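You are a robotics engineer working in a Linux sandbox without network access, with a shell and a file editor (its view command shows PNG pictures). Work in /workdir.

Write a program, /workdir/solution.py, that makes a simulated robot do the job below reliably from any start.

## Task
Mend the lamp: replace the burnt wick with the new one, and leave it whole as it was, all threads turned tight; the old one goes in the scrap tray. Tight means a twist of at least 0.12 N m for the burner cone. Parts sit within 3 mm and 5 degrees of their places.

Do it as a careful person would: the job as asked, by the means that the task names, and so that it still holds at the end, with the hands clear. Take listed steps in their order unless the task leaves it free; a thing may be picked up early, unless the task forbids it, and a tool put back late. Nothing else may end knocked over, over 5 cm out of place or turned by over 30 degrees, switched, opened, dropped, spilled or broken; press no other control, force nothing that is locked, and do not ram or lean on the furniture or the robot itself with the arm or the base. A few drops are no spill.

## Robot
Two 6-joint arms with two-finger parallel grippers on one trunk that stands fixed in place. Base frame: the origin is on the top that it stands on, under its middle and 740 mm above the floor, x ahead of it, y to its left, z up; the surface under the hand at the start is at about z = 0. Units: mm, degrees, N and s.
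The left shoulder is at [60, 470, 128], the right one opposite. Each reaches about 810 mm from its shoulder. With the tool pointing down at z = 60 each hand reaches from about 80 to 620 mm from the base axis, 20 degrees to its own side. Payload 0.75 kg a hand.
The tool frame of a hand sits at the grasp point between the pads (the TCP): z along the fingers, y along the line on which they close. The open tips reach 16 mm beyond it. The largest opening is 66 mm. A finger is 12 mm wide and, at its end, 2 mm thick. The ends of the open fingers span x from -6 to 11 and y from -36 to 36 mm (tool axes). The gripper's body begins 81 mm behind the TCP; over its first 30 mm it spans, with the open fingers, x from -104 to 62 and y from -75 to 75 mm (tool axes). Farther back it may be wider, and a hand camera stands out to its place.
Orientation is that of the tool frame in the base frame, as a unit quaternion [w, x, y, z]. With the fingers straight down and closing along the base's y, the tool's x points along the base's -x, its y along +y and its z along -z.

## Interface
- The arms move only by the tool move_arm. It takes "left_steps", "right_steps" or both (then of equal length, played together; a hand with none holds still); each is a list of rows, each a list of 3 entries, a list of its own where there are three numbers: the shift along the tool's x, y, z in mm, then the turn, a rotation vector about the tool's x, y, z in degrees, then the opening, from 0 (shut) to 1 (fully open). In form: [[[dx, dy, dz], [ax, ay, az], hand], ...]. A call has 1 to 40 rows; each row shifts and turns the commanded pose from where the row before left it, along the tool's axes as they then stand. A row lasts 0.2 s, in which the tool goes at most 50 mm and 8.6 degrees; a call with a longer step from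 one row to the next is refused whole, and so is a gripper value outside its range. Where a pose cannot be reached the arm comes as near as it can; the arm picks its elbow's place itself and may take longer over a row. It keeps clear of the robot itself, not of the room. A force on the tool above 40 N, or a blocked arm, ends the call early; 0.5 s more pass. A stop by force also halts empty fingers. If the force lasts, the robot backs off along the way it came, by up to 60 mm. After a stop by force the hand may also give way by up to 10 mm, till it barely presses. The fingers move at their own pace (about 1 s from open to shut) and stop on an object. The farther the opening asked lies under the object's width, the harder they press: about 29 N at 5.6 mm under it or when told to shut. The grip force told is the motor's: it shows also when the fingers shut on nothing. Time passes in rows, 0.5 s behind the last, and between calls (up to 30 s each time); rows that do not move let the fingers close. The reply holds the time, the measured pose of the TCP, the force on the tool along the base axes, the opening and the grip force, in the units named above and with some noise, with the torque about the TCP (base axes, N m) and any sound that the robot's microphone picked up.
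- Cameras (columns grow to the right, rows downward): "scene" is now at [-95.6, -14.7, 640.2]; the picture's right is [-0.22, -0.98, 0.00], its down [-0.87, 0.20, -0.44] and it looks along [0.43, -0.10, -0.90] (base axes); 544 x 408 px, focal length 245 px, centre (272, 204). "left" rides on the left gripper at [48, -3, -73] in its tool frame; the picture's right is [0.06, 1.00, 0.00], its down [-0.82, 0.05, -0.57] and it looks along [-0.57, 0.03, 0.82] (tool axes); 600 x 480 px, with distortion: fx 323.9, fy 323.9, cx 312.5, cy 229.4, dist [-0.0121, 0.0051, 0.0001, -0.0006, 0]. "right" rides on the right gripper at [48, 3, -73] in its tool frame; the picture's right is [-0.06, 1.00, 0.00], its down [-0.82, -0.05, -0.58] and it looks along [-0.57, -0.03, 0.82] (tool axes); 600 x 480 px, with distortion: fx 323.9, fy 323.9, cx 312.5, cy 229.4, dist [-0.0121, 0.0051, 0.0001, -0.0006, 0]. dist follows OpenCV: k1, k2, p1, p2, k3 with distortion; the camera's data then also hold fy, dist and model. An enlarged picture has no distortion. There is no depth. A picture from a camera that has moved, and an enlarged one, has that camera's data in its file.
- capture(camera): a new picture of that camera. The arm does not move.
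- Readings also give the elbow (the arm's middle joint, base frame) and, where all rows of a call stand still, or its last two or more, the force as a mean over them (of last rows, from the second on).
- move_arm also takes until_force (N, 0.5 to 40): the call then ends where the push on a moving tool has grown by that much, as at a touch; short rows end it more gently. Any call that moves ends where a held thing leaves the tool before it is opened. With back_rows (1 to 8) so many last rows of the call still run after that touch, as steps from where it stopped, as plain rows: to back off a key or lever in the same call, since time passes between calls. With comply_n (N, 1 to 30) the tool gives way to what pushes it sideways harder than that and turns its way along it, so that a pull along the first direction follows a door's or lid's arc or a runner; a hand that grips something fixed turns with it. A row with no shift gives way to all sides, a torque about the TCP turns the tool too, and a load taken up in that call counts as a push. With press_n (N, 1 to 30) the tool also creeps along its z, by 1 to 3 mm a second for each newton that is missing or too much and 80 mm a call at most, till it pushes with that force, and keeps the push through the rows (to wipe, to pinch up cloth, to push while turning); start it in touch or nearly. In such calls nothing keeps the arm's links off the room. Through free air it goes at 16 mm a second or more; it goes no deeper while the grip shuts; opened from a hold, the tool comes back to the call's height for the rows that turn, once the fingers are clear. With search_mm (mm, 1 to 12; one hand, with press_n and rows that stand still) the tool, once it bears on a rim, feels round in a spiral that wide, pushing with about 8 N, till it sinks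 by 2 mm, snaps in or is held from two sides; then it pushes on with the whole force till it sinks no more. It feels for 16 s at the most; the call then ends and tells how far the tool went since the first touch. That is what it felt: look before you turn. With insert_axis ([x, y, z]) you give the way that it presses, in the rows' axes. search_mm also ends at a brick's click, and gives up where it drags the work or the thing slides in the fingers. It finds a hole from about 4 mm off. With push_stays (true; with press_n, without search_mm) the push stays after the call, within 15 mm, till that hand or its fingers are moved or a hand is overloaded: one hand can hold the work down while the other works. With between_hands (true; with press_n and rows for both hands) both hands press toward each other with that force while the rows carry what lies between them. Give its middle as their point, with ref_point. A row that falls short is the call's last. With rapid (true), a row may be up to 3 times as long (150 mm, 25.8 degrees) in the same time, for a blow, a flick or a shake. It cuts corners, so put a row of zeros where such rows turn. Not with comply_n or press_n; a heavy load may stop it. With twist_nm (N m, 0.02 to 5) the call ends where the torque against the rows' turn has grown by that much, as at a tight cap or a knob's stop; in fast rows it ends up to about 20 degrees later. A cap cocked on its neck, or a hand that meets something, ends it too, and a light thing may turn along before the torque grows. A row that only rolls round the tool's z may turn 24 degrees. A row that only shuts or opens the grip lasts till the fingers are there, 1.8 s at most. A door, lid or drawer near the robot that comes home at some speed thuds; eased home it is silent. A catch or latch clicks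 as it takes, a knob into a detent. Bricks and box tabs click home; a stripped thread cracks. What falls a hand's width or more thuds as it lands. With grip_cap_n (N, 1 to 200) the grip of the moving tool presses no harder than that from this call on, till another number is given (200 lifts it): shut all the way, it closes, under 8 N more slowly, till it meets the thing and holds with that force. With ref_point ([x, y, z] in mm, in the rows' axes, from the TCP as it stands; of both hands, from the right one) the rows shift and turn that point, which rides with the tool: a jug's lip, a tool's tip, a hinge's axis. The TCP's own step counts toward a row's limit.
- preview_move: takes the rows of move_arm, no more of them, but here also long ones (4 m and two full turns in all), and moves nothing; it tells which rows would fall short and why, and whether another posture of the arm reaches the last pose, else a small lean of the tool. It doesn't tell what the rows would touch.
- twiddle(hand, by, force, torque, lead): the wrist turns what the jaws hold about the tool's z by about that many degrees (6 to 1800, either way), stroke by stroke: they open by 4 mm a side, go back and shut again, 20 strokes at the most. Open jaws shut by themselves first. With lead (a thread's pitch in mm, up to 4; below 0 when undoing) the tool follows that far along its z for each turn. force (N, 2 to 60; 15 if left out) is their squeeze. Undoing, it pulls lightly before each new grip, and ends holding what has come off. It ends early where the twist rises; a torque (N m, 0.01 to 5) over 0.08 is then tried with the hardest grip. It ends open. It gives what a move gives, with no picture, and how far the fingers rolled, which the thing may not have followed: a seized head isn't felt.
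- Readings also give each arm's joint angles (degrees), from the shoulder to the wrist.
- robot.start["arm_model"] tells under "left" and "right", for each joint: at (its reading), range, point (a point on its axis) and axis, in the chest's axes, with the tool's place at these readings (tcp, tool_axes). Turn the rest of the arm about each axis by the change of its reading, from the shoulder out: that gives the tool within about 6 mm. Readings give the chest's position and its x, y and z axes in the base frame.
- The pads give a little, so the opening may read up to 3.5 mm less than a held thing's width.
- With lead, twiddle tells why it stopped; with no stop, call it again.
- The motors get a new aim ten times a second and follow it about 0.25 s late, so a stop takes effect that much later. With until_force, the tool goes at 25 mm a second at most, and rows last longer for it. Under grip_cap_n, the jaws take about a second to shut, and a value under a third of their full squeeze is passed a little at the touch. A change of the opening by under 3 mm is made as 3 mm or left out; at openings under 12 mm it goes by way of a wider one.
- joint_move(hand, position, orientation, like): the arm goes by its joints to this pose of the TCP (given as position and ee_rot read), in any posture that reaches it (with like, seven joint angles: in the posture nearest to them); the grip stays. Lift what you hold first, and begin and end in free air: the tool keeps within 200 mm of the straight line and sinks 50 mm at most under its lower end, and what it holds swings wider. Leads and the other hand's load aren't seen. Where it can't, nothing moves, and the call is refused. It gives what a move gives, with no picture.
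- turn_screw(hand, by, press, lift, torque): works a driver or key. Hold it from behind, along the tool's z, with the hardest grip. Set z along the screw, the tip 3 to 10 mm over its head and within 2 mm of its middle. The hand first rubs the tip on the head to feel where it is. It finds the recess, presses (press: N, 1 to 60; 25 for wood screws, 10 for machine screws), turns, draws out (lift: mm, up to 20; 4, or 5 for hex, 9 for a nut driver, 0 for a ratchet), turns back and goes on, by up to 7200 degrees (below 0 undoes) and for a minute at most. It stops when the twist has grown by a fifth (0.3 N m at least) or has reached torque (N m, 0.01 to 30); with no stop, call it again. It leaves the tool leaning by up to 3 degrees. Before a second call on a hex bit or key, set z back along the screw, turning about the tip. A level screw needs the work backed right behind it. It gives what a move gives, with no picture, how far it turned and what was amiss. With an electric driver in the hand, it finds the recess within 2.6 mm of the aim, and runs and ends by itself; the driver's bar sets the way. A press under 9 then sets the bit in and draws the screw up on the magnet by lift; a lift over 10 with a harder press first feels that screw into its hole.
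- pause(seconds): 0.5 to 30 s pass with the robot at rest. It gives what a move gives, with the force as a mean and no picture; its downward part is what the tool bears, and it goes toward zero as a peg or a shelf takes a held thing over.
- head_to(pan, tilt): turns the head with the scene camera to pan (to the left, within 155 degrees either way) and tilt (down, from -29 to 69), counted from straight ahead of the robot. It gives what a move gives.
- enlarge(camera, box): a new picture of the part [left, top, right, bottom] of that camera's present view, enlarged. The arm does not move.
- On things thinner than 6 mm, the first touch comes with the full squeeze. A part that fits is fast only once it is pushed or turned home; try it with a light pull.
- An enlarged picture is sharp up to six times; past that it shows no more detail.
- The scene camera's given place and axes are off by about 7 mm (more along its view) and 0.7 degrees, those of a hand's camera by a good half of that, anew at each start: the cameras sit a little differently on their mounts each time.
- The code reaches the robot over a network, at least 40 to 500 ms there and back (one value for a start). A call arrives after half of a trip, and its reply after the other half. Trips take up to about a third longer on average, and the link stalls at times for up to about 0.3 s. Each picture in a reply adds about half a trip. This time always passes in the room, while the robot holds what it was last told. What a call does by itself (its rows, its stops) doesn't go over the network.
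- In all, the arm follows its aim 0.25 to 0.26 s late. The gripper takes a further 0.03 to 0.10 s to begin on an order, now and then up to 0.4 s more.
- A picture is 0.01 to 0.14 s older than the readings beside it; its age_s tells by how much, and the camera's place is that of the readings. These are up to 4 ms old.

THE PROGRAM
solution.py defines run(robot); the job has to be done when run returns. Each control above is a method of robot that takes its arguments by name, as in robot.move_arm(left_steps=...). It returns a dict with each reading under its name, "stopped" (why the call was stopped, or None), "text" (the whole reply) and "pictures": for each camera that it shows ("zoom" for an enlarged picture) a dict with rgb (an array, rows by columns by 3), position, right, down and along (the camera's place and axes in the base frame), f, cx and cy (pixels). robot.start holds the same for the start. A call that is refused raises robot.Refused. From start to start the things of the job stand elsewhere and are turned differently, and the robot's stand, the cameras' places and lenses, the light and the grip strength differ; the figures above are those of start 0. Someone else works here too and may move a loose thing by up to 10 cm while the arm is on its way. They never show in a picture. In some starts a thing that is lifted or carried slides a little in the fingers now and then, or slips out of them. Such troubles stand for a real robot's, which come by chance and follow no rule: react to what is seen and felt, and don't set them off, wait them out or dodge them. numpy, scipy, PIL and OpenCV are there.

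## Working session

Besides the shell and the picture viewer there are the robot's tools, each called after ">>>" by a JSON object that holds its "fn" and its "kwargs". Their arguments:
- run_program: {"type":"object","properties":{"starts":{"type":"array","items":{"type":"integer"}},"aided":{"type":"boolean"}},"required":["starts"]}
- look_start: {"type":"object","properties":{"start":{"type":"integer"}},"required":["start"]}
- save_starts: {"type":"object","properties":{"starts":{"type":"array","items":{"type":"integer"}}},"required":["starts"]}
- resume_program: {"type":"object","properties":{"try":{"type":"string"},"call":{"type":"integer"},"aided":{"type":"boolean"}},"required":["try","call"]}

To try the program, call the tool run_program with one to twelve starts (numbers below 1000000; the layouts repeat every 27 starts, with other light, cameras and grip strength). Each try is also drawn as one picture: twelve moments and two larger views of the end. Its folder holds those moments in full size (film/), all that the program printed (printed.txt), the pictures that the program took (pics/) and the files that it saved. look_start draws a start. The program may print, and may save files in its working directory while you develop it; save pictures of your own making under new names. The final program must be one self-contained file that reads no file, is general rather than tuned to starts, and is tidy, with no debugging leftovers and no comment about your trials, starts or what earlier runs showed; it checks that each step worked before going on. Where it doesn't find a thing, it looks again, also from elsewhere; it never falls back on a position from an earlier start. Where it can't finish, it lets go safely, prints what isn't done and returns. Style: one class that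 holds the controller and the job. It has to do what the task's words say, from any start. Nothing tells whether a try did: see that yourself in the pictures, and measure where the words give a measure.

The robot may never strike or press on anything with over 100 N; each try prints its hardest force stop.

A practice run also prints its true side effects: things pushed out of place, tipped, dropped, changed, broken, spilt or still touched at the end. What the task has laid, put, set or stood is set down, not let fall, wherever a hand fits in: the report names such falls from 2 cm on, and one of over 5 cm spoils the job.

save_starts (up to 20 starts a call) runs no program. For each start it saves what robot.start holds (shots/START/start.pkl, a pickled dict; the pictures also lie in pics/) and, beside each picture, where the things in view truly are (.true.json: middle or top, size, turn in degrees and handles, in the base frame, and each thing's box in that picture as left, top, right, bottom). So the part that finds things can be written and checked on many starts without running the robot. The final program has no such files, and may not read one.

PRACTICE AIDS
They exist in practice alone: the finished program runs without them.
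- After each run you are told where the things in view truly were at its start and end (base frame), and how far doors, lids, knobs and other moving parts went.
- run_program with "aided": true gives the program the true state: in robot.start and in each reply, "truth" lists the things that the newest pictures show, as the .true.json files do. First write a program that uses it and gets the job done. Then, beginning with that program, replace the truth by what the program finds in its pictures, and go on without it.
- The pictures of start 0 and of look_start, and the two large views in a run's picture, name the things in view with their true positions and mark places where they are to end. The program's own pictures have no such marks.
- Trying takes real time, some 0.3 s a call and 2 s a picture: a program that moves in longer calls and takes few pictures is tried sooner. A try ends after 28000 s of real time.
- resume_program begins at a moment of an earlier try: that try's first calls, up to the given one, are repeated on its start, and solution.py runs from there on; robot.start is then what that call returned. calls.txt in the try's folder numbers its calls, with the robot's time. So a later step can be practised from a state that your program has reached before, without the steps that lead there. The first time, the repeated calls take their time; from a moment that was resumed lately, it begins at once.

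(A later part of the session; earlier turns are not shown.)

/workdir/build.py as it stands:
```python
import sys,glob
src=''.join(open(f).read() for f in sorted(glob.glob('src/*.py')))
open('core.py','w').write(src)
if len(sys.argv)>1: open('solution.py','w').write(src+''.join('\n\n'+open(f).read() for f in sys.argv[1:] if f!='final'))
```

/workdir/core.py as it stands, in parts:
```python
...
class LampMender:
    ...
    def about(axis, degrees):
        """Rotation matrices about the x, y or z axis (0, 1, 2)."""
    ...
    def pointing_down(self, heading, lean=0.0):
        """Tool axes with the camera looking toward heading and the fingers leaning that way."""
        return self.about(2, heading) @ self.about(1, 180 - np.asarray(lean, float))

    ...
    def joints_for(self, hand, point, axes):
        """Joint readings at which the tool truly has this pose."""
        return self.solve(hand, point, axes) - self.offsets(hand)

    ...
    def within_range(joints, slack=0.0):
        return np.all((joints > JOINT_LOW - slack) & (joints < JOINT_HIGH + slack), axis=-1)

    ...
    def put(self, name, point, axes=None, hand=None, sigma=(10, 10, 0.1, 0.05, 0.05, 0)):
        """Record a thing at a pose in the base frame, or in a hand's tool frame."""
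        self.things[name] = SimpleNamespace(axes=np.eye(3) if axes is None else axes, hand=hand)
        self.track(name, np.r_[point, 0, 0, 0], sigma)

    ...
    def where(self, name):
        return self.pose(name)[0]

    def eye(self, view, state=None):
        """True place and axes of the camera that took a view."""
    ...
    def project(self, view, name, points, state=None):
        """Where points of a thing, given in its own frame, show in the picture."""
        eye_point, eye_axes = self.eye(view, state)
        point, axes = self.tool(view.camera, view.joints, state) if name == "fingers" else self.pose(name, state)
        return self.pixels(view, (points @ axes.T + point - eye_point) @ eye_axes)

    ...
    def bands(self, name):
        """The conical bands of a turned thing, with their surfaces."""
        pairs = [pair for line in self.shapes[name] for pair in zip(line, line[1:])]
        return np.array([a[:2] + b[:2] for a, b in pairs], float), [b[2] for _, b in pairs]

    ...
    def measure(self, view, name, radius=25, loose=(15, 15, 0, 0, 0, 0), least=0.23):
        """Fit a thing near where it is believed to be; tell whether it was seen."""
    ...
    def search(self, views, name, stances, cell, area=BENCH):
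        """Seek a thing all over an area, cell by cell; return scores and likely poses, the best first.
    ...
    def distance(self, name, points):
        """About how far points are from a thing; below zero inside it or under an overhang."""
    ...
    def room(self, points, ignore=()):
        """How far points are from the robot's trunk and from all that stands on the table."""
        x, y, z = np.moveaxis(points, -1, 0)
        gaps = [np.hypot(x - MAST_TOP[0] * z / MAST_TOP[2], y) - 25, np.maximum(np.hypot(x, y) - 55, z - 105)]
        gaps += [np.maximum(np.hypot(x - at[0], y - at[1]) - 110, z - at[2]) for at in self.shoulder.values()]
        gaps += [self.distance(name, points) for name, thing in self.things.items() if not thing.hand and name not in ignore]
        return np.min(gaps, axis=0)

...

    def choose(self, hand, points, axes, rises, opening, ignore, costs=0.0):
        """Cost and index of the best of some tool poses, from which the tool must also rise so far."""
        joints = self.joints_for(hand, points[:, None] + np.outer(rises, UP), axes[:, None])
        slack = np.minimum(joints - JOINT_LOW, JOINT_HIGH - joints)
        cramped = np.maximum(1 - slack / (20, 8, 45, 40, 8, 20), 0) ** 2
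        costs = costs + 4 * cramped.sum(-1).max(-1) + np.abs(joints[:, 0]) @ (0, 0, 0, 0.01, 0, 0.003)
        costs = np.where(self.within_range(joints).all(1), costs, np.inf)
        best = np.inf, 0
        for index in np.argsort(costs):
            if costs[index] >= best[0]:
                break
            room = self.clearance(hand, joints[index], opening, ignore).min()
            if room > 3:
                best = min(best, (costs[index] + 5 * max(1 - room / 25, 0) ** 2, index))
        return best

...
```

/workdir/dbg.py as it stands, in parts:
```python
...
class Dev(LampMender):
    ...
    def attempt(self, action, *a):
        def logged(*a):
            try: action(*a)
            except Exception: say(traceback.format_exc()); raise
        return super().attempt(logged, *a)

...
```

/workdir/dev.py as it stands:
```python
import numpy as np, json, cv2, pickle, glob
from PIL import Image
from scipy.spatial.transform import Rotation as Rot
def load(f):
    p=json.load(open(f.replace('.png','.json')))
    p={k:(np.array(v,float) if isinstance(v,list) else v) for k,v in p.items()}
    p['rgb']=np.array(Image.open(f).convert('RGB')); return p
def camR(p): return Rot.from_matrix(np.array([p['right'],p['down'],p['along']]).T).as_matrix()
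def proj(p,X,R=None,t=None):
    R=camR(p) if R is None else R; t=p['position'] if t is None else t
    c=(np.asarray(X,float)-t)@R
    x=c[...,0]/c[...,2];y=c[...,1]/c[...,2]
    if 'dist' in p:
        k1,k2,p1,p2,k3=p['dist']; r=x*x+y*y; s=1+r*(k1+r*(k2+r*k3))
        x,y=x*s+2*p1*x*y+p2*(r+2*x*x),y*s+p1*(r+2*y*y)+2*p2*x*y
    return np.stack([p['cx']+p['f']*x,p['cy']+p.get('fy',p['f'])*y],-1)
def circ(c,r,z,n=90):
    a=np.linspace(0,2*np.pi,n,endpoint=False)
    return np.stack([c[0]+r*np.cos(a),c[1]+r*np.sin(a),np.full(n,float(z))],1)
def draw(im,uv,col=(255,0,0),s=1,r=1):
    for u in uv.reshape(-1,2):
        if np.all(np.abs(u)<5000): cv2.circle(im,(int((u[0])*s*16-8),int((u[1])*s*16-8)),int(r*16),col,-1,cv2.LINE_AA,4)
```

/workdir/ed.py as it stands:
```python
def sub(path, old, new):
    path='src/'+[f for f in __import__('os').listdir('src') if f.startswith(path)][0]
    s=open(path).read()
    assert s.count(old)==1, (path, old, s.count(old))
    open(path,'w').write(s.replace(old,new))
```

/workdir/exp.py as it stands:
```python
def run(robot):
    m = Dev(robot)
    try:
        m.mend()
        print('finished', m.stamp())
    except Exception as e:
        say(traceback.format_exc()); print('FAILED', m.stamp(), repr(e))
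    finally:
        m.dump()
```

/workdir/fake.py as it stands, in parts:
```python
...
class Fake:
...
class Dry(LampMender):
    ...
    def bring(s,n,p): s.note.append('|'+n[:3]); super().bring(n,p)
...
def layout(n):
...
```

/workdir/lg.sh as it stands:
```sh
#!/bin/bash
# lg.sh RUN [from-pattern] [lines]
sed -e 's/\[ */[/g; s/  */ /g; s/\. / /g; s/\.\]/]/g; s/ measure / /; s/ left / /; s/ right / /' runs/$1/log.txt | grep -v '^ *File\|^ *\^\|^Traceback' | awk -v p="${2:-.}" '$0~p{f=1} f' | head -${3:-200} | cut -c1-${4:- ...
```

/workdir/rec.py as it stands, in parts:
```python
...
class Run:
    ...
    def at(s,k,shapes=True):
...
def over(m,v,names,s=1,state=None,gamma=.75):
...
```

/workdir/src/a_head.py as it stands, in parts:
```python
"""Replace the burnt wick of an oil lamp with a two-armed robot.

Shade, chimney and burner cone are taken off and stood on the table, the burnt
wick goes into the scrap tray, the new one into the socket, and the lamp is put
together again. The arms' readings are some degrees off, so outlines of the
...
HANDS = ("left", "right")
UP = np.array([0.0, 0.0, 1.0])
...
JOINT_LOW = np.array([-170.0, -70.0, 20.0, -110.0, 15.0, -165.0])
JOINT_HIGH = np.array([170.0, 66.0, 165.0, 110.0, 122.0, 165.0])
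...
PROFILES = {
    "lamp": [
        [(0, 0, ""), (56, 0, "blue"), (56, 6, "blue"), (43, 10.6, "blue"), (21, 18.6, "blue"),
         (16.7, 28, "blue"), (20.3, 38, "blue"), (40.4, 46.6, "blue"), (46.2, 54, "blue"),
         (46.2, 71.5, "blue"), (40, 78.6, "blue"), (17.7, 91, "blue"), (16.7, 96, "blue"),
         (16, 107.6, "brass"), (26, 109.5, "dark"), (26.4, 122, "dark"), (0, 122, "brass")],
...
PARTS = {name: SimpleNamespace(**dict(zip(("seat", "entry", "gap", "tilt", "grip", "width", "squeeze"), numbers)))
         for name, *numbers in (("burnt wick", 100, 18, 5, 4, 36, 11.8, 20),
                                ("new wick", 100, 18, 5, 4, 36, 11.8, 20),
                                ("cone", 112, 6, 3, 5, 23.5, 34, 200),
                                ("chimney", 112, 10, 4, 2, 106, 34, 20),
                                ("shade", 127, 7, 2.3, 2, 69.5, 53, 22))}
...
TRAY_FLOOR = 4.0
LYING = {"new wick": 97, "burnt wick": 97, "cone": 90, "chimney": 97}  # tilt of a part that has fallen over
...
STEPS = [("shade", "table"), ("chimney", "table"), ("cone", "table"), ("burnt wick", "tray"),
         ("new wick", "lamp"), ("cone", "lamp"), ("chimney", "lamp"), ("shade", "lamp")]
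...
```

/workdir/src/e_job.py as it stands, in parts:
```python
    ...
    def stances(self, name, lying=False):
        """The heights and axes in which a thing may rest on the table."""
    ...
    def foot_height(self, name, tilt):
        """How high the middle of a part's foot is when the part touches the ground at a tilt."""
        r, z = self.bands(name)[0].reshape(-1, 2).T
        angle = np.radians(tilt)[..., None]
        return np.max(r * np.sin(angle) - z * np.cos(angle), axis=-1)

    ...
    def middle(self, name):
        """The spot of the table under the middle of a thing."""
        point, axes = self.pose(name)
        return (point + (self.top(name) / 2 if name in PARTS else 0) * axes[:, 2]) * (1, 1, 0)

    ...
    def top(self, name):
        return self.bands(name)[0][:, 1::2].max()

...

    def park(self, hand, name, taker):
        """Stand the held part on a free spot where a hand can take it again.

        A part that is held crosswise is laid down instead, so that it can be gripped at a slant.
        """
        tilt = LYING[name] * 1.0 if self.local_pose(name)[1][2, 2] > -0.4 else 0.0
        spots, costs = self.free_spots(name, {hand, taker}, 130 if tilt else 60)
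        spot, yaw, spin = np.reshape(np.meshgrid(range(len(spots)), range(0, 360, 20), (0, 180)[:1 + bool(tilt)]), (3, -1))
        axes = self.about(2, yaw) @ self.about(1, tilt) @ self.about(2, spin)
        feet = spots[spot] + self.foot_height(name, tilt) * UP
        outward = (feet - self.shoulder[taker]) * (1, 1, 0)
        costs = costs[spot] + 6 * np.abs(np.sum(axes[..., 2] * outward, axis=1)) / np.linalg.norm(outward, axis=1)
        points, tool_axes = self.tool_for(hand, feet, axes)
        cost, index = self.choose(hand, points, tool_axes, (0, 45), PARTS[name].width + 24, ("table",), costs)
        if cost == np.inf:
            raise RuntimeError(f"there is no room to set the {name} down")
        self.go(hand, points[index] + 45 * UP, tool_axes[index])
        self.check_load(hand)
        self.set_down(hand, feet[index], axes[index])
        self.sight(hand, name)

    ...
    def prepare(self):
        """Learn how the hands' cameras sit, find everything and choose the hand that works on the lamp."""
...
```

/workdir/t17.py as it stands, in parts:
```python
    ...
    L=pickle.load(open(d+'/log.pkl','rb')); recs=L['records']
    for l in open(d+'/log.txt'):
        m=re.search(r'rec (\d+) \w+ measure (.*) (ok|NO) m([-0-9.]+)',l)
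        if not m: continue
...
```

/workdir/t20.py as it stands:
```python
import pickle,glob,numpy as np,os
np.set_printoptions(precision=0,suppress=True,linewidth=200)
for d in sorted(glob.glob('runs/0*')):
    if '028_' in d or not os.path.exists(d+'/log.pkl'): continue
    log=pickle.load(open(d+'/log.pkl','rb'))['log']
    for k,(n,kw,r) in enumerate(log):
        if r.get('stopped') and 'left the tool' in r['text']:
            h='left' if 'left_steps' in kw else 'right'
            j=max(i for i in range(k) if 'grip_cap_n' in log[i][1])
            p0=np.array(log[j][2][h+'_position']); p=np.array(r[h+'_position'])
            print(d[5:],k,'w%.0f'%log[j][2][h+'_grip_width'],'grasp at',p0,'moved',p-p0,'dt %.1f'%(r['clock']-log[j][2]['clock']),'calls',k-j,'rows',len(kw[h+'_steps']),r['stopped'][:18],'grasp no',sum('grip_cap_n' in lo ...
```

```bash
cd /workdir; sed -i "s/log=pickle.load(open(d+'\/log.pkl','rb'))\['log'\]/log=pickle.load(open(d+'\/log.pkl','rb')); log=log['log'] if isinstance(log,dict) else []/" t20.py; python3 t20.py; for r in 028_start2 028_start23; do echo $r; ./lg.sh $r 'EXAMINE' 400 170 | grep 'grasp\|choose\|measure.*r70\|new wick ok' | head -14; done
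```

```text
017_start0 320 w13 grasp at [216. 147. 143.] moved [-1.  0. 10.] dt 1.7 calls 1 rows 8 stopped in row 3 ( grasp no 8
021_start1 48 w33 grasp at [ 59. 184. 227.] moved [-1.  0. 49.] dt 2.5 calls 1 rows 9 stopped in row 8 ( grasp no 2
023_start3 308 w33 grasp at [250. 305. 116.] moved [-2. -0. 40.] dt 2.9 calls 1 rows 8 stopped in row 8 ( grasp no 11
024_start17 322 w32 grasp at [218. 326. 117.] moved [-0. -1. 41.] dt 2.8 calls 1 rows 8 stopped in row 8 ( grasp no 12
024_start18 361 w33 grasp at [379.  60. 117.] moved [ 2.  1. 43.] dt 3.3 calls 1 rows 8 stopped in row 8 ( grasp no 12
025_start35 365 w54 grasp at [223.  64.  78.] moved [-1.  1. 36.] dt 2.6 calls 1 rows 7 stopped in row 7 ( grasp no 13
026_start69 62 w33 grasp at [202.  12. 229.] moved [-1.  3. 58.] dt 3.5 calls 1 rows 9 stopped in row 8 ( grasp no 2
026_start69 395 w33 grasp at [ 24. 255. 117.] moved [ 2. -0. 41.] dt 3.0 calls 1 rows 8 stopped in row 7 ( grasp no 13
027_start54 30 w52 grasp at [217. 146. 204.] moved [-0. -1. 56.] dt 2.7 calls 1 rows 16 stopped in row 7 ( grasp no 1
027_start74 278 w32 grasp at [357. -14.  32.] moved [-34. -30.  86.] dt 4.4 calls 2 rows 27 stopped in row 7 ( grasp no 8
028_start2
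 grasp 17.8 z [0.0, -0.03, -1.0] hover 40 lift 40
 c218 t398 shot 46 rec 111 new wick ok m0.58 q0.58 s0 [256.5 -9.7 10.9] d[3.6 1.9 -0 ] true [250 16] z-6 tilt 97 yaw 2.0
 c220 t399 shot 47 rec 113 new wick ok m0.60 q0.60 s0 [256.8 -9.5 10.9] d[0.3 0.2 0 ] true [250 16] z-6 tilt 97 yaw 2.0
 c223 t403 shot 48 rec 115 new wick ok m0.49 q0.49 s2 [257.2 -9.1 10.9] d[0.4 0.4 0 ] true [250 16] z-6 tilt 97 yaw 2.0
 choose 4.3 [335.8 -87 18.7] z [-0.03, -0.01, -1.0]
 c228 t413 shot 49 rec 117 new wick ok m0.48 q0.48 s0 [297.7 -100 55.1] d[0 -0.1 -0.5] inhand [37.9 -0.1 8.6] rot [0 0.2] true [317 -92] z36 tilt 97 yaw -74.0
 c243 t430 shot 50 rec 119 new wick ok m0.63 q0.63 s0 [298.8 -98 10.9] d[-0 0.1 -0 ] true [318 -90] z-7 tilt 97 yaw -73.0
 grasp 16.0 z [-0.03, -0.01, -1.0] hover 40 lift 40
 c246 t433 shot 51 rec 121 new wick ok m0.59 q0.60 s0 [299.2 -97.9 10.9] d[0.4 0.1 0 ] true [318 -90] z-7 tilt 97 yaw -73.0
 c249 t436 shot 52 rec 123 new wick ok m0.63 q0.63 s0 [299.4 -97.7 10.9] d[0.2 0.1 0 ] true [318 -90] z-7 tilt 97 yaw -73.0
 c252 t440 shot 53 rec 125 new wick ok m0.52 q0.52 s1 [299.6 -97.6 10.9] d[0.2 0.1 0 ] true [318 -90] z-7 tilt 97 yaw -73.0
 choose 4.3 [335.6 -87 19.8] z [-0.03, -0.01, -1.0]
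 c257 t447 shot 54 rec 127 new wick ok m0.46 q0.46 s1 [300.3 -102.8 54.4] d[0.7 -0.1 -0.4] inhand [38.2 -0.1 9.9] rot [0 0] true [319 -94] z36 tilt 97 yaw -72.0
 c272 t464 shot 55 rec 129 new wick ok m0.64 q0.64 s0 [301.9 -99.4 10.9] d[0.5 0 -0 ] true [320 -91] z-7 tilt 97 yaw -73.0
028_start23
 grasp 18.8 z [0.02, -0.03, -1.0] hover 40 lift 40
 c228 t481 shot 46 rec 111 new wick ok m0.53 q0.53 s1 [94.6 144.1 10.9] d[-0.3 0.7 0 ] true [83 164] z-7 tilt 97 yaw 49.0
 c230 t483 shot 47 rec 113 new wick ok m0.54 q0.54 s0 [94.5 144.3 10.9] d[-0.1 0.2 -0 ] true [83 164] z-7 tilt 97 yaw 49.0
 c237 t493 shot 48 rec 115 new wick ok m0.41 q0.41 s2 [94.4 144.3 10.9] d[-0.1 0 -0 ] true [83 164] z-7 tilt 97 yaw 49.0
 choose 8.0 [323.9 -33.1 19.1] z [0.03, 0.01, -1.0]
 c242 t506 shot 49 rec 117 new wick ok m0.49 q0.49 s0 [363.2 -20.7 57.3] d[0.1 -0.1 0.3] inhand [38.3 -0.1 9.6] rot [0 -0.4] true [346 -28] z41 tilt 96 yaw 114.0
 c249 t517 shot 50 rec 119 new wick ok m0.62 q0.63 s1 [358.3 -30 10.9] d[-5.4 -7 -0 ] true [341 -38] z-6 tilt 97 yaw 114.0
 grasp 16.1 z [0.03, 0.01, -1.0] hover 44 lift 44
 c254 t533 shot 51 rec 121 new wick ok m0.61 q0.61 s2 [363.1 -27.3 10.9] d[4.8 2.7 -0 ] true [341 -38] z-6 tilt 97 yaw 114.0
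 c256 t535 shot 52 rec 123 new wick ok m0.62 q0.62 s0 [363.5 -26.9 10.9] d[0.4 0.4 0 ] true [341 -38] z-6 tilt 97 yaw 114.0
 c263 t545 shot 53 rec 125 new wick ok m0.56 q0.56 s1 [363.7 -26.6 10.9] d[0.2 0.3 0 ] true [341 -38] z-6 tilt 97 yaw 114.0
 choose 6.5 [353.3 -62.4 18.6] z [0.03, 0.02, -1.0]
 c268 t553 shot 54 rec 127 new wick ok m0.55 q0.61 s3 [377.3 -41.2 54.8] d[1.6 -0.1 -1.4] inhand [-32.9 -0.1 7.5] rot [-0 4.7] true [360 -59] z36 tilt 97 yaw 132.0
 c283 t575 shot 55 rec 129 new wick ok m0.62 q0.62 s1 [384.2 -37.8 10.9] d[1.5 1.7 -0 ] true [366 -56] z-7 tilt 97 yaw 132.0
```

```bash
cd /workdir; cat > t21.py <<'E'
from rec import *
import sys,glob,re
ims=[]
for d in sorted(glob.glob('runs/02[568]_*')):
    lines=open(d+'/log.txt').read().split('\n')
    R=None
    for i,l in enumerate(lines):
        if 'in_tray' in l and ' true ' in l:
            R=R or Run(d[5:])
            k=int([re.search(r'rec (\d+)',x)[1] for x in lines[:i] if 'measure tray' in x][-1])
            m,v,r=R.at(k); m.measure(v,'tray',24,(15,15,0,0,0,10)); name='burnt wick'; m.shapes[name]=PROFILES[name]
            st=[(h+TRAY_FLOOR,a) for lying in (True,False) for h,a in m.stances(name,lying)]
            f=m.search([v],name,st,120,[(c-60,c+60) for c in m.where('tray')[:2]])
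            T=r['truth']; inside=np.linalg.norm(np.subtract(T['burnt wick']['centre'],T['scrap tray']['centre'])[:2])<50
            f=[(s,p,A,m.distance('tray',p+26*A[:,2]*(1,1,0))) for s,(p,A) in f]; f=[x for x in f if x[3]<-3]
            def contrast(p,A):
                m.put(name,p,A); pts=np.array([(0,0,z) for z in range(20,48,3)],float); uv=m.project(v,name,pts)
                side=np.cross(A[:,2],m.eye(v)[0]-p); side=A.T@side/np.linalg.norm(side)
                g=lambda q:np.median(cv2.remap(v.tint[...,0],np.float32(m.project(v,name,q))[None],None,1))
                return np.array([g(pts),g(pts+11*side),g(pts-11*side)])
            print(d[5:],inside,*['%.2f z%.1f %s'%(s,A[2,2],contrast(p,A).round(1)) for s,p,A,_ in f[:2]])
            if (not inside or len(ims)<1) and f:
                m.put(name,*f[0][1:3]); im=over(m,v,[name]); ims.append(im[:240,150:450])
from PIL import Image
while len(ims)%3: ims.append(ims[0]*0)
Image.fromarray(np.vstack([np.hstack(ims[i:i+3]) for i in range(0,len(ims),3)])).save('v.png')
E
python3 t21.py
```

```text
025_start13 True 0.76 z-0.1 [5.  8.3 9.3] 0.41 z1.0 [5.2 9.7 8.5]
025_start21 True 0.79 z-0.1 [ 4.8 13.8 12.8] 0.44 z-0.1 [ 3.7 11.4 12.5]
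025_start22 True 0.68 z-0.1 [5.3 8.2 8.9] 0.41 z1.0 [4.4 8.7 9.3]
025_start23 True 0.72 z-0.1 [ 5.2  9.3 11.6] 0.40 z-0.1 [ 5.3 11.3  9.2]
025_start25 True 0.77 z-0.1 [ 5.   9.6 11.4] 0.46 z-0.1 [ 4.7 12.2 10.4]
025_start26 True 0.73 z-0.1 [ 4.7  8.7 10. ] 0.49 z1.0 [ 4.9 10.   9.3]
025_start31 True 0.74 z-0.1 [5.  9.6 9.4] 0.47 z-0.1 [5.2 9.2 9.5]
025_start35 True 0.71 z-0.1 [4.9 8.9 9.9] 0.45 z1.0 [ 5.  10.   9.4]
025_start38 True 0.69 z-0.1 [ 5.1  9.1 10.8] 0.43 z-0.1 [ 4.9 10.4  8.4]
025_start46 True 0.75 z-0.1 [4.9 8.9 9.6] 0.47 z-0.1 [ 5.1 10.   9. ]
025_start47 True 0.65 z-0.1 [ 6.4 12.7 11.4] 0.46 z-0.1 [ 5.7 12.2 13. ]
026_start13 True 0.76 z-0.1 [ 5.3  8.8 10.2] 0.37 z1.0 [ 5.4 10.3  9.3]
026_start14 True 0.74 z-0.1 [4.6 8.2 9.1] 0.45 z-0.1 [4.6 9.3 8.6]
026_start21 True 0.77 z-0.1 [ 4.9 13.  12.4] 0.45 z-0.1 [ 4.8 12.6 12.6]
026_start22 True 0.69 z-0.1 [5.1 8.5 8.8] 0.41 z1.0 [5.5 9.  8.6]
026_start35 True 0.70 z-0.1 [ 4.9  8.7 10.1] 0.47 z1.0 [ 4.8 10.1  9.4]
026_start41 True 0.75 z-0.1 [5.3 8.8 9.6] 0.47 z1.0 [5.3 9.8 9.2]
026_start54 True 0.63 z-0.1 [ 4.6 12.9 13. ] 0.44 z-0.1 [ 5.  12.7 12.9]
026_start55 True 0.63 z-0.1 [4.5 9.3 9.8] 0.40 z-0.1 [5.1 9.7 8.7]
026_start56 True 0.79 z-0.1 [ 4.9 10.  10.7] 0.44 z-0.1 [ 5.2 11.1 11.1]
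026_start64 True 0.74 z-0.1 [ 5.4 11.2 12.3] 0.47 z-0.1 [ 5.4 12.5  9.9]
026_start69 True 0.76 z-0.1 [ 4.7  9.1 11.3] 0.45 z-0.1 [ 5.3 10.8 11. ]
026_start74 True 0.73 z-0.1 [ 5.8 11.8 10.6] 0.47 z-0.1 [ 4.5 11.9 11.9]
028_start11 False 0.44 z-0.1 [4.6 9.3 9.6] 0.36 z-0.1 [4.8 8.8 9.1]
028_start15 False 0.43 z-0.1 [ 5.4  9.8 10.7] 0.42 z-0.1 [ 4.5 10.7  9.5]
028_start17 False 0.38 z-0.1 [ 7.3 10.   9.2] 0.36 z-0.1 [5.7 9.1 9.7]
028_start18 True 0.73 z-0.1 [ 5.8  9.6 10.4] 0.47 z-0.1 [ 5.8 10.7  9.9]
028_start2 True 0.78 z-0.1 [ 5.2 10.  10.8] 0.46 z-0.1 [ 4.7 11.4 11.9]
028_start23 True 0.75 z-0.1 [4.7 8.7 9.7] 0.44 z1.0 [4.8 9.9 9.2]
028_start25 True 0.74 z-0.1 [ 3.3 10.3 10.6] 0.44 z-0.1 [ 5.  11.3 11.8]
028_start26 False 0.51 z-0.1 [7.  6.2 9.3] 0.45 z-0.1 [5.  9.8 9.5]
028_start5 False 0.37 z-0.1 [4.8 9.9 8.3] 0.36 z-0.1 [7.1 9.1 9. ]
028_start7 True 0.61 z-0.1 [4.6 7.5 8.5] 0.36 z-0.1 [3.  5.9 8.7]
028_start74 True 0.75 z-0.1 [ 5.6 11.3 10.2] 0.47 z-0.1 [ 4.6 11.7 11.3]
028_start9 True 0.58 z-0.1 [4.8 7.4 8.6] 0.43 z-0.1 [4.1 8.7 8.2]
```

View /workdir/v.png

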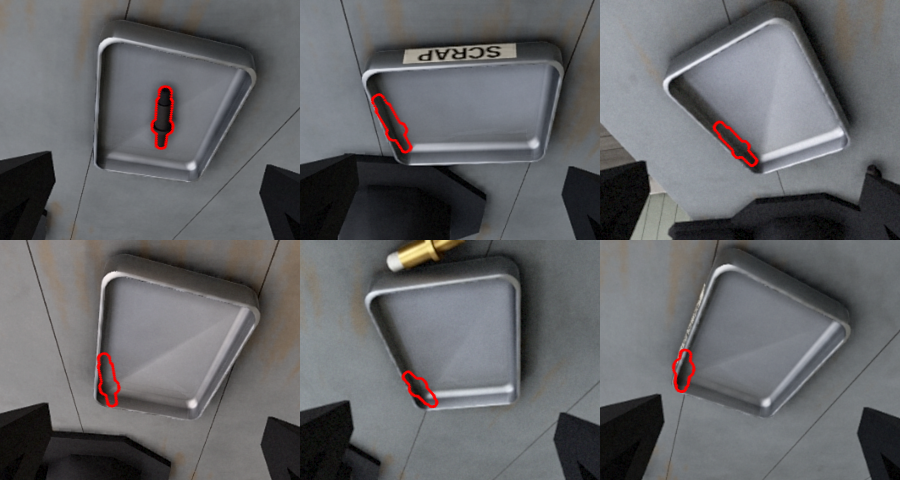

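```bash
cd /workdir; sed -i "s/print(d\[5:\],inside,.*/inside and f[0][0]>.66 or print(d[5:],inside,*['%.2f in%.0f'%(s,-m.distance('tray',(p+26*A[:,2])*(1,1,0))) for s,p,A,_ in f[:5]])/" t21.py; python3 t21.py; cat fake.py
```

```text
025_start47 True 0.65 in22 0.46 in22 0.41 in6 0.40 in6 0.39 in9
026_start54 True 0.63 in22 0.44 in22 0.37 in4 0.37 in3 0.37 in7
026_start55 True 0.63 in22 0.40 in22 0.35 in22 0.29 in12 0.27 in22
028_start11 False 0.44 in6 0.36 in7 0.36 in6 0.35 in5 0.35 in6
028_start15 False 0.43 in5 0.42 in4 0.31 in8 0.30 in9 0.29 in7
028_start17 False 0.38 in12 0.36 in11 0.30 in6 0.26 in10 0.25 in17
028_start26 False 0.51 in9 0.45 in4 0.42 in6 0.37 in6 0.31 in13
028_start5 False 0.37 in9 0.36 in12 0.29 in7 0.23 in20 0.20 in13
028_start7 True 0.61 in22 0.36 in22 0.34 in4 0.33 in11 0.31 in22
028_start9 True 0.58 in22 0.43 in22 0.41 in6 0.40 in8 0.38 in5
"""Kinematic stand-in for planner checks."""
from core import *
import pickle,json,sys,time,traceback
np.set_printoptions(precision=0,suppress=True,linewidth=200)
class Fake:
    Refused=KeyError
    def __init__(s,n):
        s.start=pickle.load(open(f'shots/{n}/start.pkl','rb')); s.r={k:v for k,v in s.start.items() if k!='pictures'}; s.w=0; s.t=0; s.calls=0
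        s.pose={h:(np.array(s.r[h+'_position'],float),Rotation.from_quat(np.roll(s.r[h+'_ee_rot'],-1)).as_matrix()) for h in HANDS}
    def move_arm(s,left_steps=None,right_steps=None,**k):
        h='left' if left_steps else 'right'; rows=left_steps or right_steps; p,A=s.pose[h]
        for d,a,o in rows:
            assert np.linalg.norm(d)<=50 and np.linalg.norm(a)<=24
            p=p+A@d; A=A@Rotation.from_rotvec(a,degrees=True).as_matrix()
        s.pose[h]=p,A; s.t+=.2*len(rows)+.8; s.calls+=1
        m=s.m; q=m.solve(h,p,A); old=m.joints[h]
        c=q-WEIGHT_LEAD; q=np.clip(old,c-FRICTION_LEAD,c+FRICTION_LEAD); p,A=m.links(h,q)[2:]
        r=dict(s.r); r[h+'_position']=p; r[h+'_ee_rot']=np.roll(Rotation.from_matrix(A).as_quat(),1); r[h+'_grip_width']=66*o if o else s.w
        r['stopped']='twist' if 'twist_nm' in k and s.twists>1 else None; s.twists=getattr(s,'twists',0)+('twist_nm' in k)*(len(rows)>2); r['text']=''; s.r=r
        return r
class Dry(LampMender):
    def snap(s,c): return None
    def measure(s,*a,**k): return True
    def pinpoint(s,h,n): return None
    def view_of(s,*a): return None
    def best_fit(s,*a): return None
    def in_tray(s,h,n): return s.face(h,'tray')
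    def turn(s,h,by,*a,**k):
        r=super().turn(h,by,*a,**k); r.twist=.3; r.angle=max(r.angle,270*(not r.done)); return r
    def sits(s,v,n): s.stack(s.on_lamp+[n]); return True
    def squeeze(s,h,n): s.robot.w=PARTS[n].width-1; super().squeeze(h,n)
    def feel_down(s,h,p,A,b): s.move(h,p,A); return 0
    def look_around(s,names):
        s.survey()
        for n in names: s.put(n,*s.T[n])
    def choose(s,h,points,axes,rises,opening,ignore,costs=0.):
        r=super().choose(h,points,axes,rises,opening,ignore,costs); len(rises)<=2 and s.note.append('%s%.1f'%(h[0]*(3-len(rises)),r[0])); return r
    def pick(s,n,g): s.note.append('%s%.1f/%.0f'%(g.hand[0].upper(),g.cost,np.degrees(np.arccos(-g.axes[2,2])))); return super().pick(n,g)
    def bring(s,n,p): s.note.append('|'+n[:3]); super().bring(n,p)
    def park(s,h,n,t): super().park(h,n,t); s.note.append('@%d,%d'%tuple(s.where(n)[:2].round(-1)))
    def stroke_range(s,h): r=super().stroke_range(h); s.note.append(str(r) if np.ptp(r)<300 else ''); return r
def layout(n):
    T={}
    for c in ('scene','left','right'):
        for t in json.load(open(f'shots/{n}/pics/000_{c}.true.json'))['things']: T[t['name']]=t
    o={}
    for k,t in (('lamp','blue lamp base'),('leaflet','leaflet'),('tray','scrap tray'),('new wick','new wick')):
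        t=T.get(t) or dict(centre=[400,450],yaw=-90); o[k]=np.r_[t.get('centre',t.get('top'))[:2],0.],LampMender.about(2,t['yaw'])
        if t.get('tilt'): A=LampMender.about(2,-93)@LampMender.about(1,97); o[k]=np.r_[t['centre'][:2],7.8]-26*A[:,2],A
    y=[y for y in (-70,-120,-170,-20,30) if all(np.hypot(*(o[k][0][:2]-(110,y)))>d for k,d in (('lamp',100),('tray',85),('new wick',40)))]
    o['block']=np.array([110,(y or [-400])[0],0.]),np.eye(3)
    return o
if __name__=='__main__':
  for n in map(int,sys.argv[1:]):
    f=Fake(n); m=Dry(f); f.m=m; f.twists=0; m.T=layout(n); m.note=[]; t=time.time()
    try: m.mend(); r='ok'
    except (RuntimeError,LookupError) as e: r=repr(e)
    print(n,r,'%.0fs sim %.0fs %d calls'%(time.time()-t,f.t,f.calls),*[x for x in m.note if x],flush=True)
```

```bash
cd /workdir; python3 - <<'E'
from ed import sub
sub('e','''        """Whether a hand's camera, brought over the tray, shows a part in it."""
''','''        """Whether a hand's camera, brought over the tray, shows a part in it.

        The tray's dark walls look somewhat like the burnt wick, so near them a better match is needed.
        """
''')
sub('e','''        return any(score > 0.3 and self.distance("tray", point + self.top(name) / 2 * axes[:, 2] * (1, 1, 0)) < -3
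                   for score, (point, axes) in found)
''','''        for score, (point, axes) in found:
            inside = -self.distance("tray", (point + self.top(name) / 2 * axes[:, 2]) * (1, 1, 0))
            if inside > 3 and score > (0.42 if inside > 18 else 0.55):
                return True
        return False
''')
E
python3 build.py dbg.py exp.py; cat > fall.py <<'E'
from fake import *
import copy,io,contextlib,collections
res=collections.defaultdict(list)
for n in map(int,sys.argv[1:]):
    rng=np.random.default_rng(n)
    f=Fake(n); m=Dry(f); f.m=m; f.twists=0; m.T=layout(n); m.note=[]
    m.prepare()
    for name,place in STEPS[:7]:
        if place=='lamp':
            for rep in range(3):
                f.start=None; k=copy.deepcopy(m); k.note=[]
                p0=k.middle(name); del k.things[name]
                for _ in range(200):
                    yaw=rng.uniform(0,360); A=k.about(2,yaw)@k.about(1,LYING[name]); h=k.top(name)
                    p=p0+np.r_[rng.normal(0,{'cone':45,'new wick':30,'chimney':25}[name],2),k.foot_height(name,LYING[name])]-(h/2*A[:,2] if name!='chimney' else 0)*np.array([1,1,0])
                    if min(k.room(np.array([p+t*h*A[:,2] for t in (0,.25,.5,.75,1)])))>k.bands(name)[0][:,0].max(): break
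                k.put(name,p,A); t=time.time(); t0=k.robot.t
                with contextlib.redirect_stdout(io.StringIO()) as out: ok=k.attempt(k.bring,name,place)
                picks=[x for x in k.note if x[:1] in 'LR' and x]
                print(n,name.replace(' ',''),'ok' if ok else 'FAIL',len(picks),'%.0fs'%(time.time()-t),k.middle(name)[:2] if name in k.things else '',*picks[:4],out.getvalue().strip()[-45:],flush=True)
        m.bring(name,place)
E
cat > fall.sh <<'E'
python3 fall.py $(seq 0 2 26) > o1.txt 2>&1 & python3 fall.py $(seq 1 2 26) > o2.txt 2>&1; wait
cat o1.txt o2.txt | awk '{k=$2" "$3" "($3=="ok"?$4:$(NF-3)" "$(NF-2)" "$(NF-4)); c[k]++} END{for(k in c) print c[k],k}' | sort -k2
E
time bash fall.sh
```

```text
21 chimney FAIL brought to be
1 chimney FAIL finds no hand
23 chimney FAIL get at can
15 chimney ok 2
18 chimney ok 3
3 chimney ok 4
17 cone FAIL brought to be
18 cone FAIL get at can
25 cone ok 2
18 cone ok 3
2 cone ok 4
1 cone ok 5
23 newwick FAIL at the get
25 newwick FAIL brought to be
2 newwick FAIL finds no hand
17 newwick ok 2
6 newwick ok 3
7 newwick ok 4
1 newwick ok 5
real	1m0.059s
user	1m57.252s
sys	0m0.619s
```

```bash
cd /workdir; cp -r src src_028; python3 - <<'E'
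from ed import sub
sub('d','''    def choose(self, hand, points, axes, rises, opening, ignore, costs=0.0):
        """Cost and index of the best of some tool poses, from which the tool must also rise so far."""
        joints = self.joints_for(hand, points[:, None] + np.outer(rises, UP), axes[:, None])
        slack = np.minimum(joints - JOINT_LOW, JOINT_HIGH - joints)
        cramped = np.maximum(1 - slack / (20, 8, 45, 40, 8, 20), 0) ** 2
        costs = costs + 4 * cramped.sum(-1).max(-1) + np.abs(joints[:, 0]) @ (0, 0, 0, 0.01, 0, 0.003)
        costs = np.where(self.within_range(joints).all(1), costs, np.inf)
        best = np.inf, 0
''','''    def postures(self, hand, points, axes, rises):
        """Joint readings for tool poses, each also raised so far, and how cramped the arm is in them."""
        joints = self.joints_for(hand, points[:, None] + np.outer(rises, UP), axes[:, None])
        slack = np.minimum(joints - JOINT_LOW, JOINT_HIGH - joints)
        cramped = np.maximum(1 - slack / (20, 8, 45, 40, 8, 20), 0) ** 2
        costs = 4 * cramped.sum(-1).max(-1) + np.abs(joints[:, 0]) @ (0, 0, 0, 0.01, 0, 0.003)
        return joints, np.where(self.within_range(joints).all(1), costs, np.inf)

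    def choose(self, hand, points, axes, rises, opening, ignore, costs=0.0):
        """Cost and index of the best of some tool poses, from which the tool must also rise so far."""
        joints, cramped = self.postures(hand, points, axes, rises)
        costs, best = costs + cramped, (np.inf, 0)
''')
sub('e','''        outward = (feet - self.shoulder[taker]) * (1, 1, 0)
        costs = costs[spot] + 6 * np.abs(np.sum(axes[..., 2] * outward, axis=1)) / np.linalg.norm(outward, axis=1)
''','''        costs = costs[spot] + (self.slanted_reach(name, feet, axes) if tilt else 0)
''')
sub('e','''    def park(self, hand, name, taker):''','''    def slanted_reach(self, name, feet, axes):
        """For (arrays of) poses of a lying part, how cramped the best arm is that grips it at a slant."""
        costs = []
        for hand, heading in product(HANDS, (0, 180)):
            tool_axes = axes @ self.pointing_down(heading, 58)
            points = feet + PARTS[name].grip * axes[..., 2] - 14 * tool_axes[..., 2]
            costs.append(np.where(tool_axes[:, 2, 2] < 0, self.postures(hand, points, tool_axes, (0, 45))[1], np.inf))
        return np.minimum(np.min(costs, axis=0), 20)

    def park(self, hand, name, taker):''')
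E
python3 build.py dbg.py exp.py; bash fall.sh; grep -h "brought" o1.txt o2.txt | head -12 | cut -c1-100
```

```text
0 cone FAIL 10 1s [348.  10.] L16.1/5 L16.8/5 L16.5/5 L16.5/5 le: the cone could not be brought to t
0 cone FAIL 10 1s [348.  10.] L16.2/5 L16.5/5 L16.5/5 L16.5/5 le: the cone could not be brought to t
0 chimney FAIL 10 1s [411.  74.] L16.0/2 L16.2/2 L16.2/2 L16.2/2  the chimney could not be brought t
2 newwick FAIL 10 1s [287. -78.] R16.0/2 R16.1/2 R16.1/2 R16.1/2 the new wick could not be brought t
2 newwick FAIL 10 1s [287. -78.] R16.0/2 R16.1/2 R16.1/2 R16.1/2 the new wick could not be brought t
2 chimney FAIL 10 1s [293. -60.] L18.6/38 L17.6/2 L16.1/2 L16.1/2  the chimney could not be brought 
2 chimney FAIL 10 1s [293. -60.] L21.1/38 L17.6/2 L16.1/2 L16.1/2  the chimney could not be brought 
2 chimney FAIL 10 1s [293. -60.] L18.6/38 L17.6/2 L16.1/2 L16.1/2  the chimney could not be brought 
4 newwick FAIL 10 1s [ 296. -115.] R16.4/2 R16.3/2 R16.3/2 R16.3/2 the new wick could not be brought
    raise RuntimeError(f"the {name} could not be brought to the {place}")
RuntimeError: the new wick could not be brought to the lamp
1 cone FAIL 10 1s [  17. -204.] R16.3/5 R16.5/5 R16.5/5 R16.5/5 le: the cone could not be brought toawk: cmd. line:1: (FILENAME=- FNR=24) fatal: attempt to access field -2
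```

```bash
cd /workdir && ls && wc -l src/* && diff -r src src_028 | head -150
```

```text
an1.py
an2.py
an3.py
ba.py
build.py
c1.txt
c2.txt
cal
core.py
dbg.py
dev.py
ed.py
exp.py
exp2.py
exp3.py
exp_d.py
exp_t.py
f1.pkl
f1.py
f1.txt
f2.py
f2.txt
fake.py
fall.py
fall.sh
fin.py
k1.py
k2.py
kin.py
kin2.py
lg.sh
lib0.py
log.txt
mont.py
o1.py
o1.txt
o2.py
o2.txt
off0.pkl
off27.pkl
pics
pr.sh
prof.py
rec.py
replay.py
runs
shape.py
shots
sm.sh
snap.py
snapf.py
solution.py
src
src_016
src_017
src_023
src_024
src_025
src_026
src_028
src_old
start0
t1.py
t10.py
t11.py
t12.py
t13.py
t14.py
t15.py
t16.py
t17.py
t18.py
t19.py
t2.py
t20.py
t21.py
t3.py
t4.py
t5.py
t6.py
t7.py
t8.py
t9.py
tab.py
v.png
vis0.py
  111 src/a_head.py
  200 src/b_motion.py
  390 src/c_vision.py
  120 src/d_plan.py
  609 src/e_job.py
 1430 total
diff -r src/d_plan.py src_028/d_plan.py
56,57c56,57
<     def postures(self, hand, points, axes, rises):
<         """Joint readings for tool poses, each also raised so far, and how cramped the arm is in them."""
---
>     def choose(self, hand, points, axes, rises, opening, ignore, costs=0.0):
>         """Cost and index of the best of some tool poses, from which the tool must also rise so far."""
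61,67c61,63
<         costs = 4 * cramped.sum(-1).max(-1) + np.abs(joints[:, 0]) @ (0, 0, 0, 0.01, 0, 0.003)
<         return joints, np.where(self.within_range(joints).all(1), costs, np.inf)
< 
<     def choose(self, hand, points, axes, rises, opening, ignore, costs=0.0):
<         """Cost and index of the best of some tool poses, from which the tool must also rise so far."""
<         joints, cramped = self.postures(hand, points, axes, rises)
<         costs, best = costs + cramped, (np.inf, 0)
---
>         costs = costs + 4 * cramped.sum(-1).max(-1) + np.abs(joints[:, 0]) @ (0, 0, 0, 0.01, 0, 0.003)
>         costs = np.where(self.within_range(joints).all(1), costs, np.inf)
>         best = np.inf, 0
diff -r src/e_job.py src_028/e_job.py
314,322d313
<     def slanted_reach(self, name, feet, axes):
<         """For (arrays of) poses of a lying part, how cramped the best arm is that grips it at a slant."""
<         costs = []
<         for hand, heading in product(HANDS, (0, 180)):
<             tool_axes = axes @ self.pointing_down(heading, 58)
<             points = feet + PARTS[name].grip * axes[..., 2] - 14 * tool_axes[..., 2]
<             costs.append(np.where(tool_axes[:, 2, 2] < 0, self.postures(hand, points, tool_axes, (0, 45))[1], np.inf))
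<         return np.minimum(np.min(costs, axis=0), 20)
< 
333c324,325
<         costs = costs[spot] + (self.slanted_reach(name, feet, axes) if tilt else 0)
---
>         outward = (feet - self.shoulder[taker]) * (1, 1, 0)
>         costs = costs[spot] + 6 * np.abs(np.sum(axes[..., 2] * outward, axis=1)) / np.linalg.norm(outward, axis=1)
```

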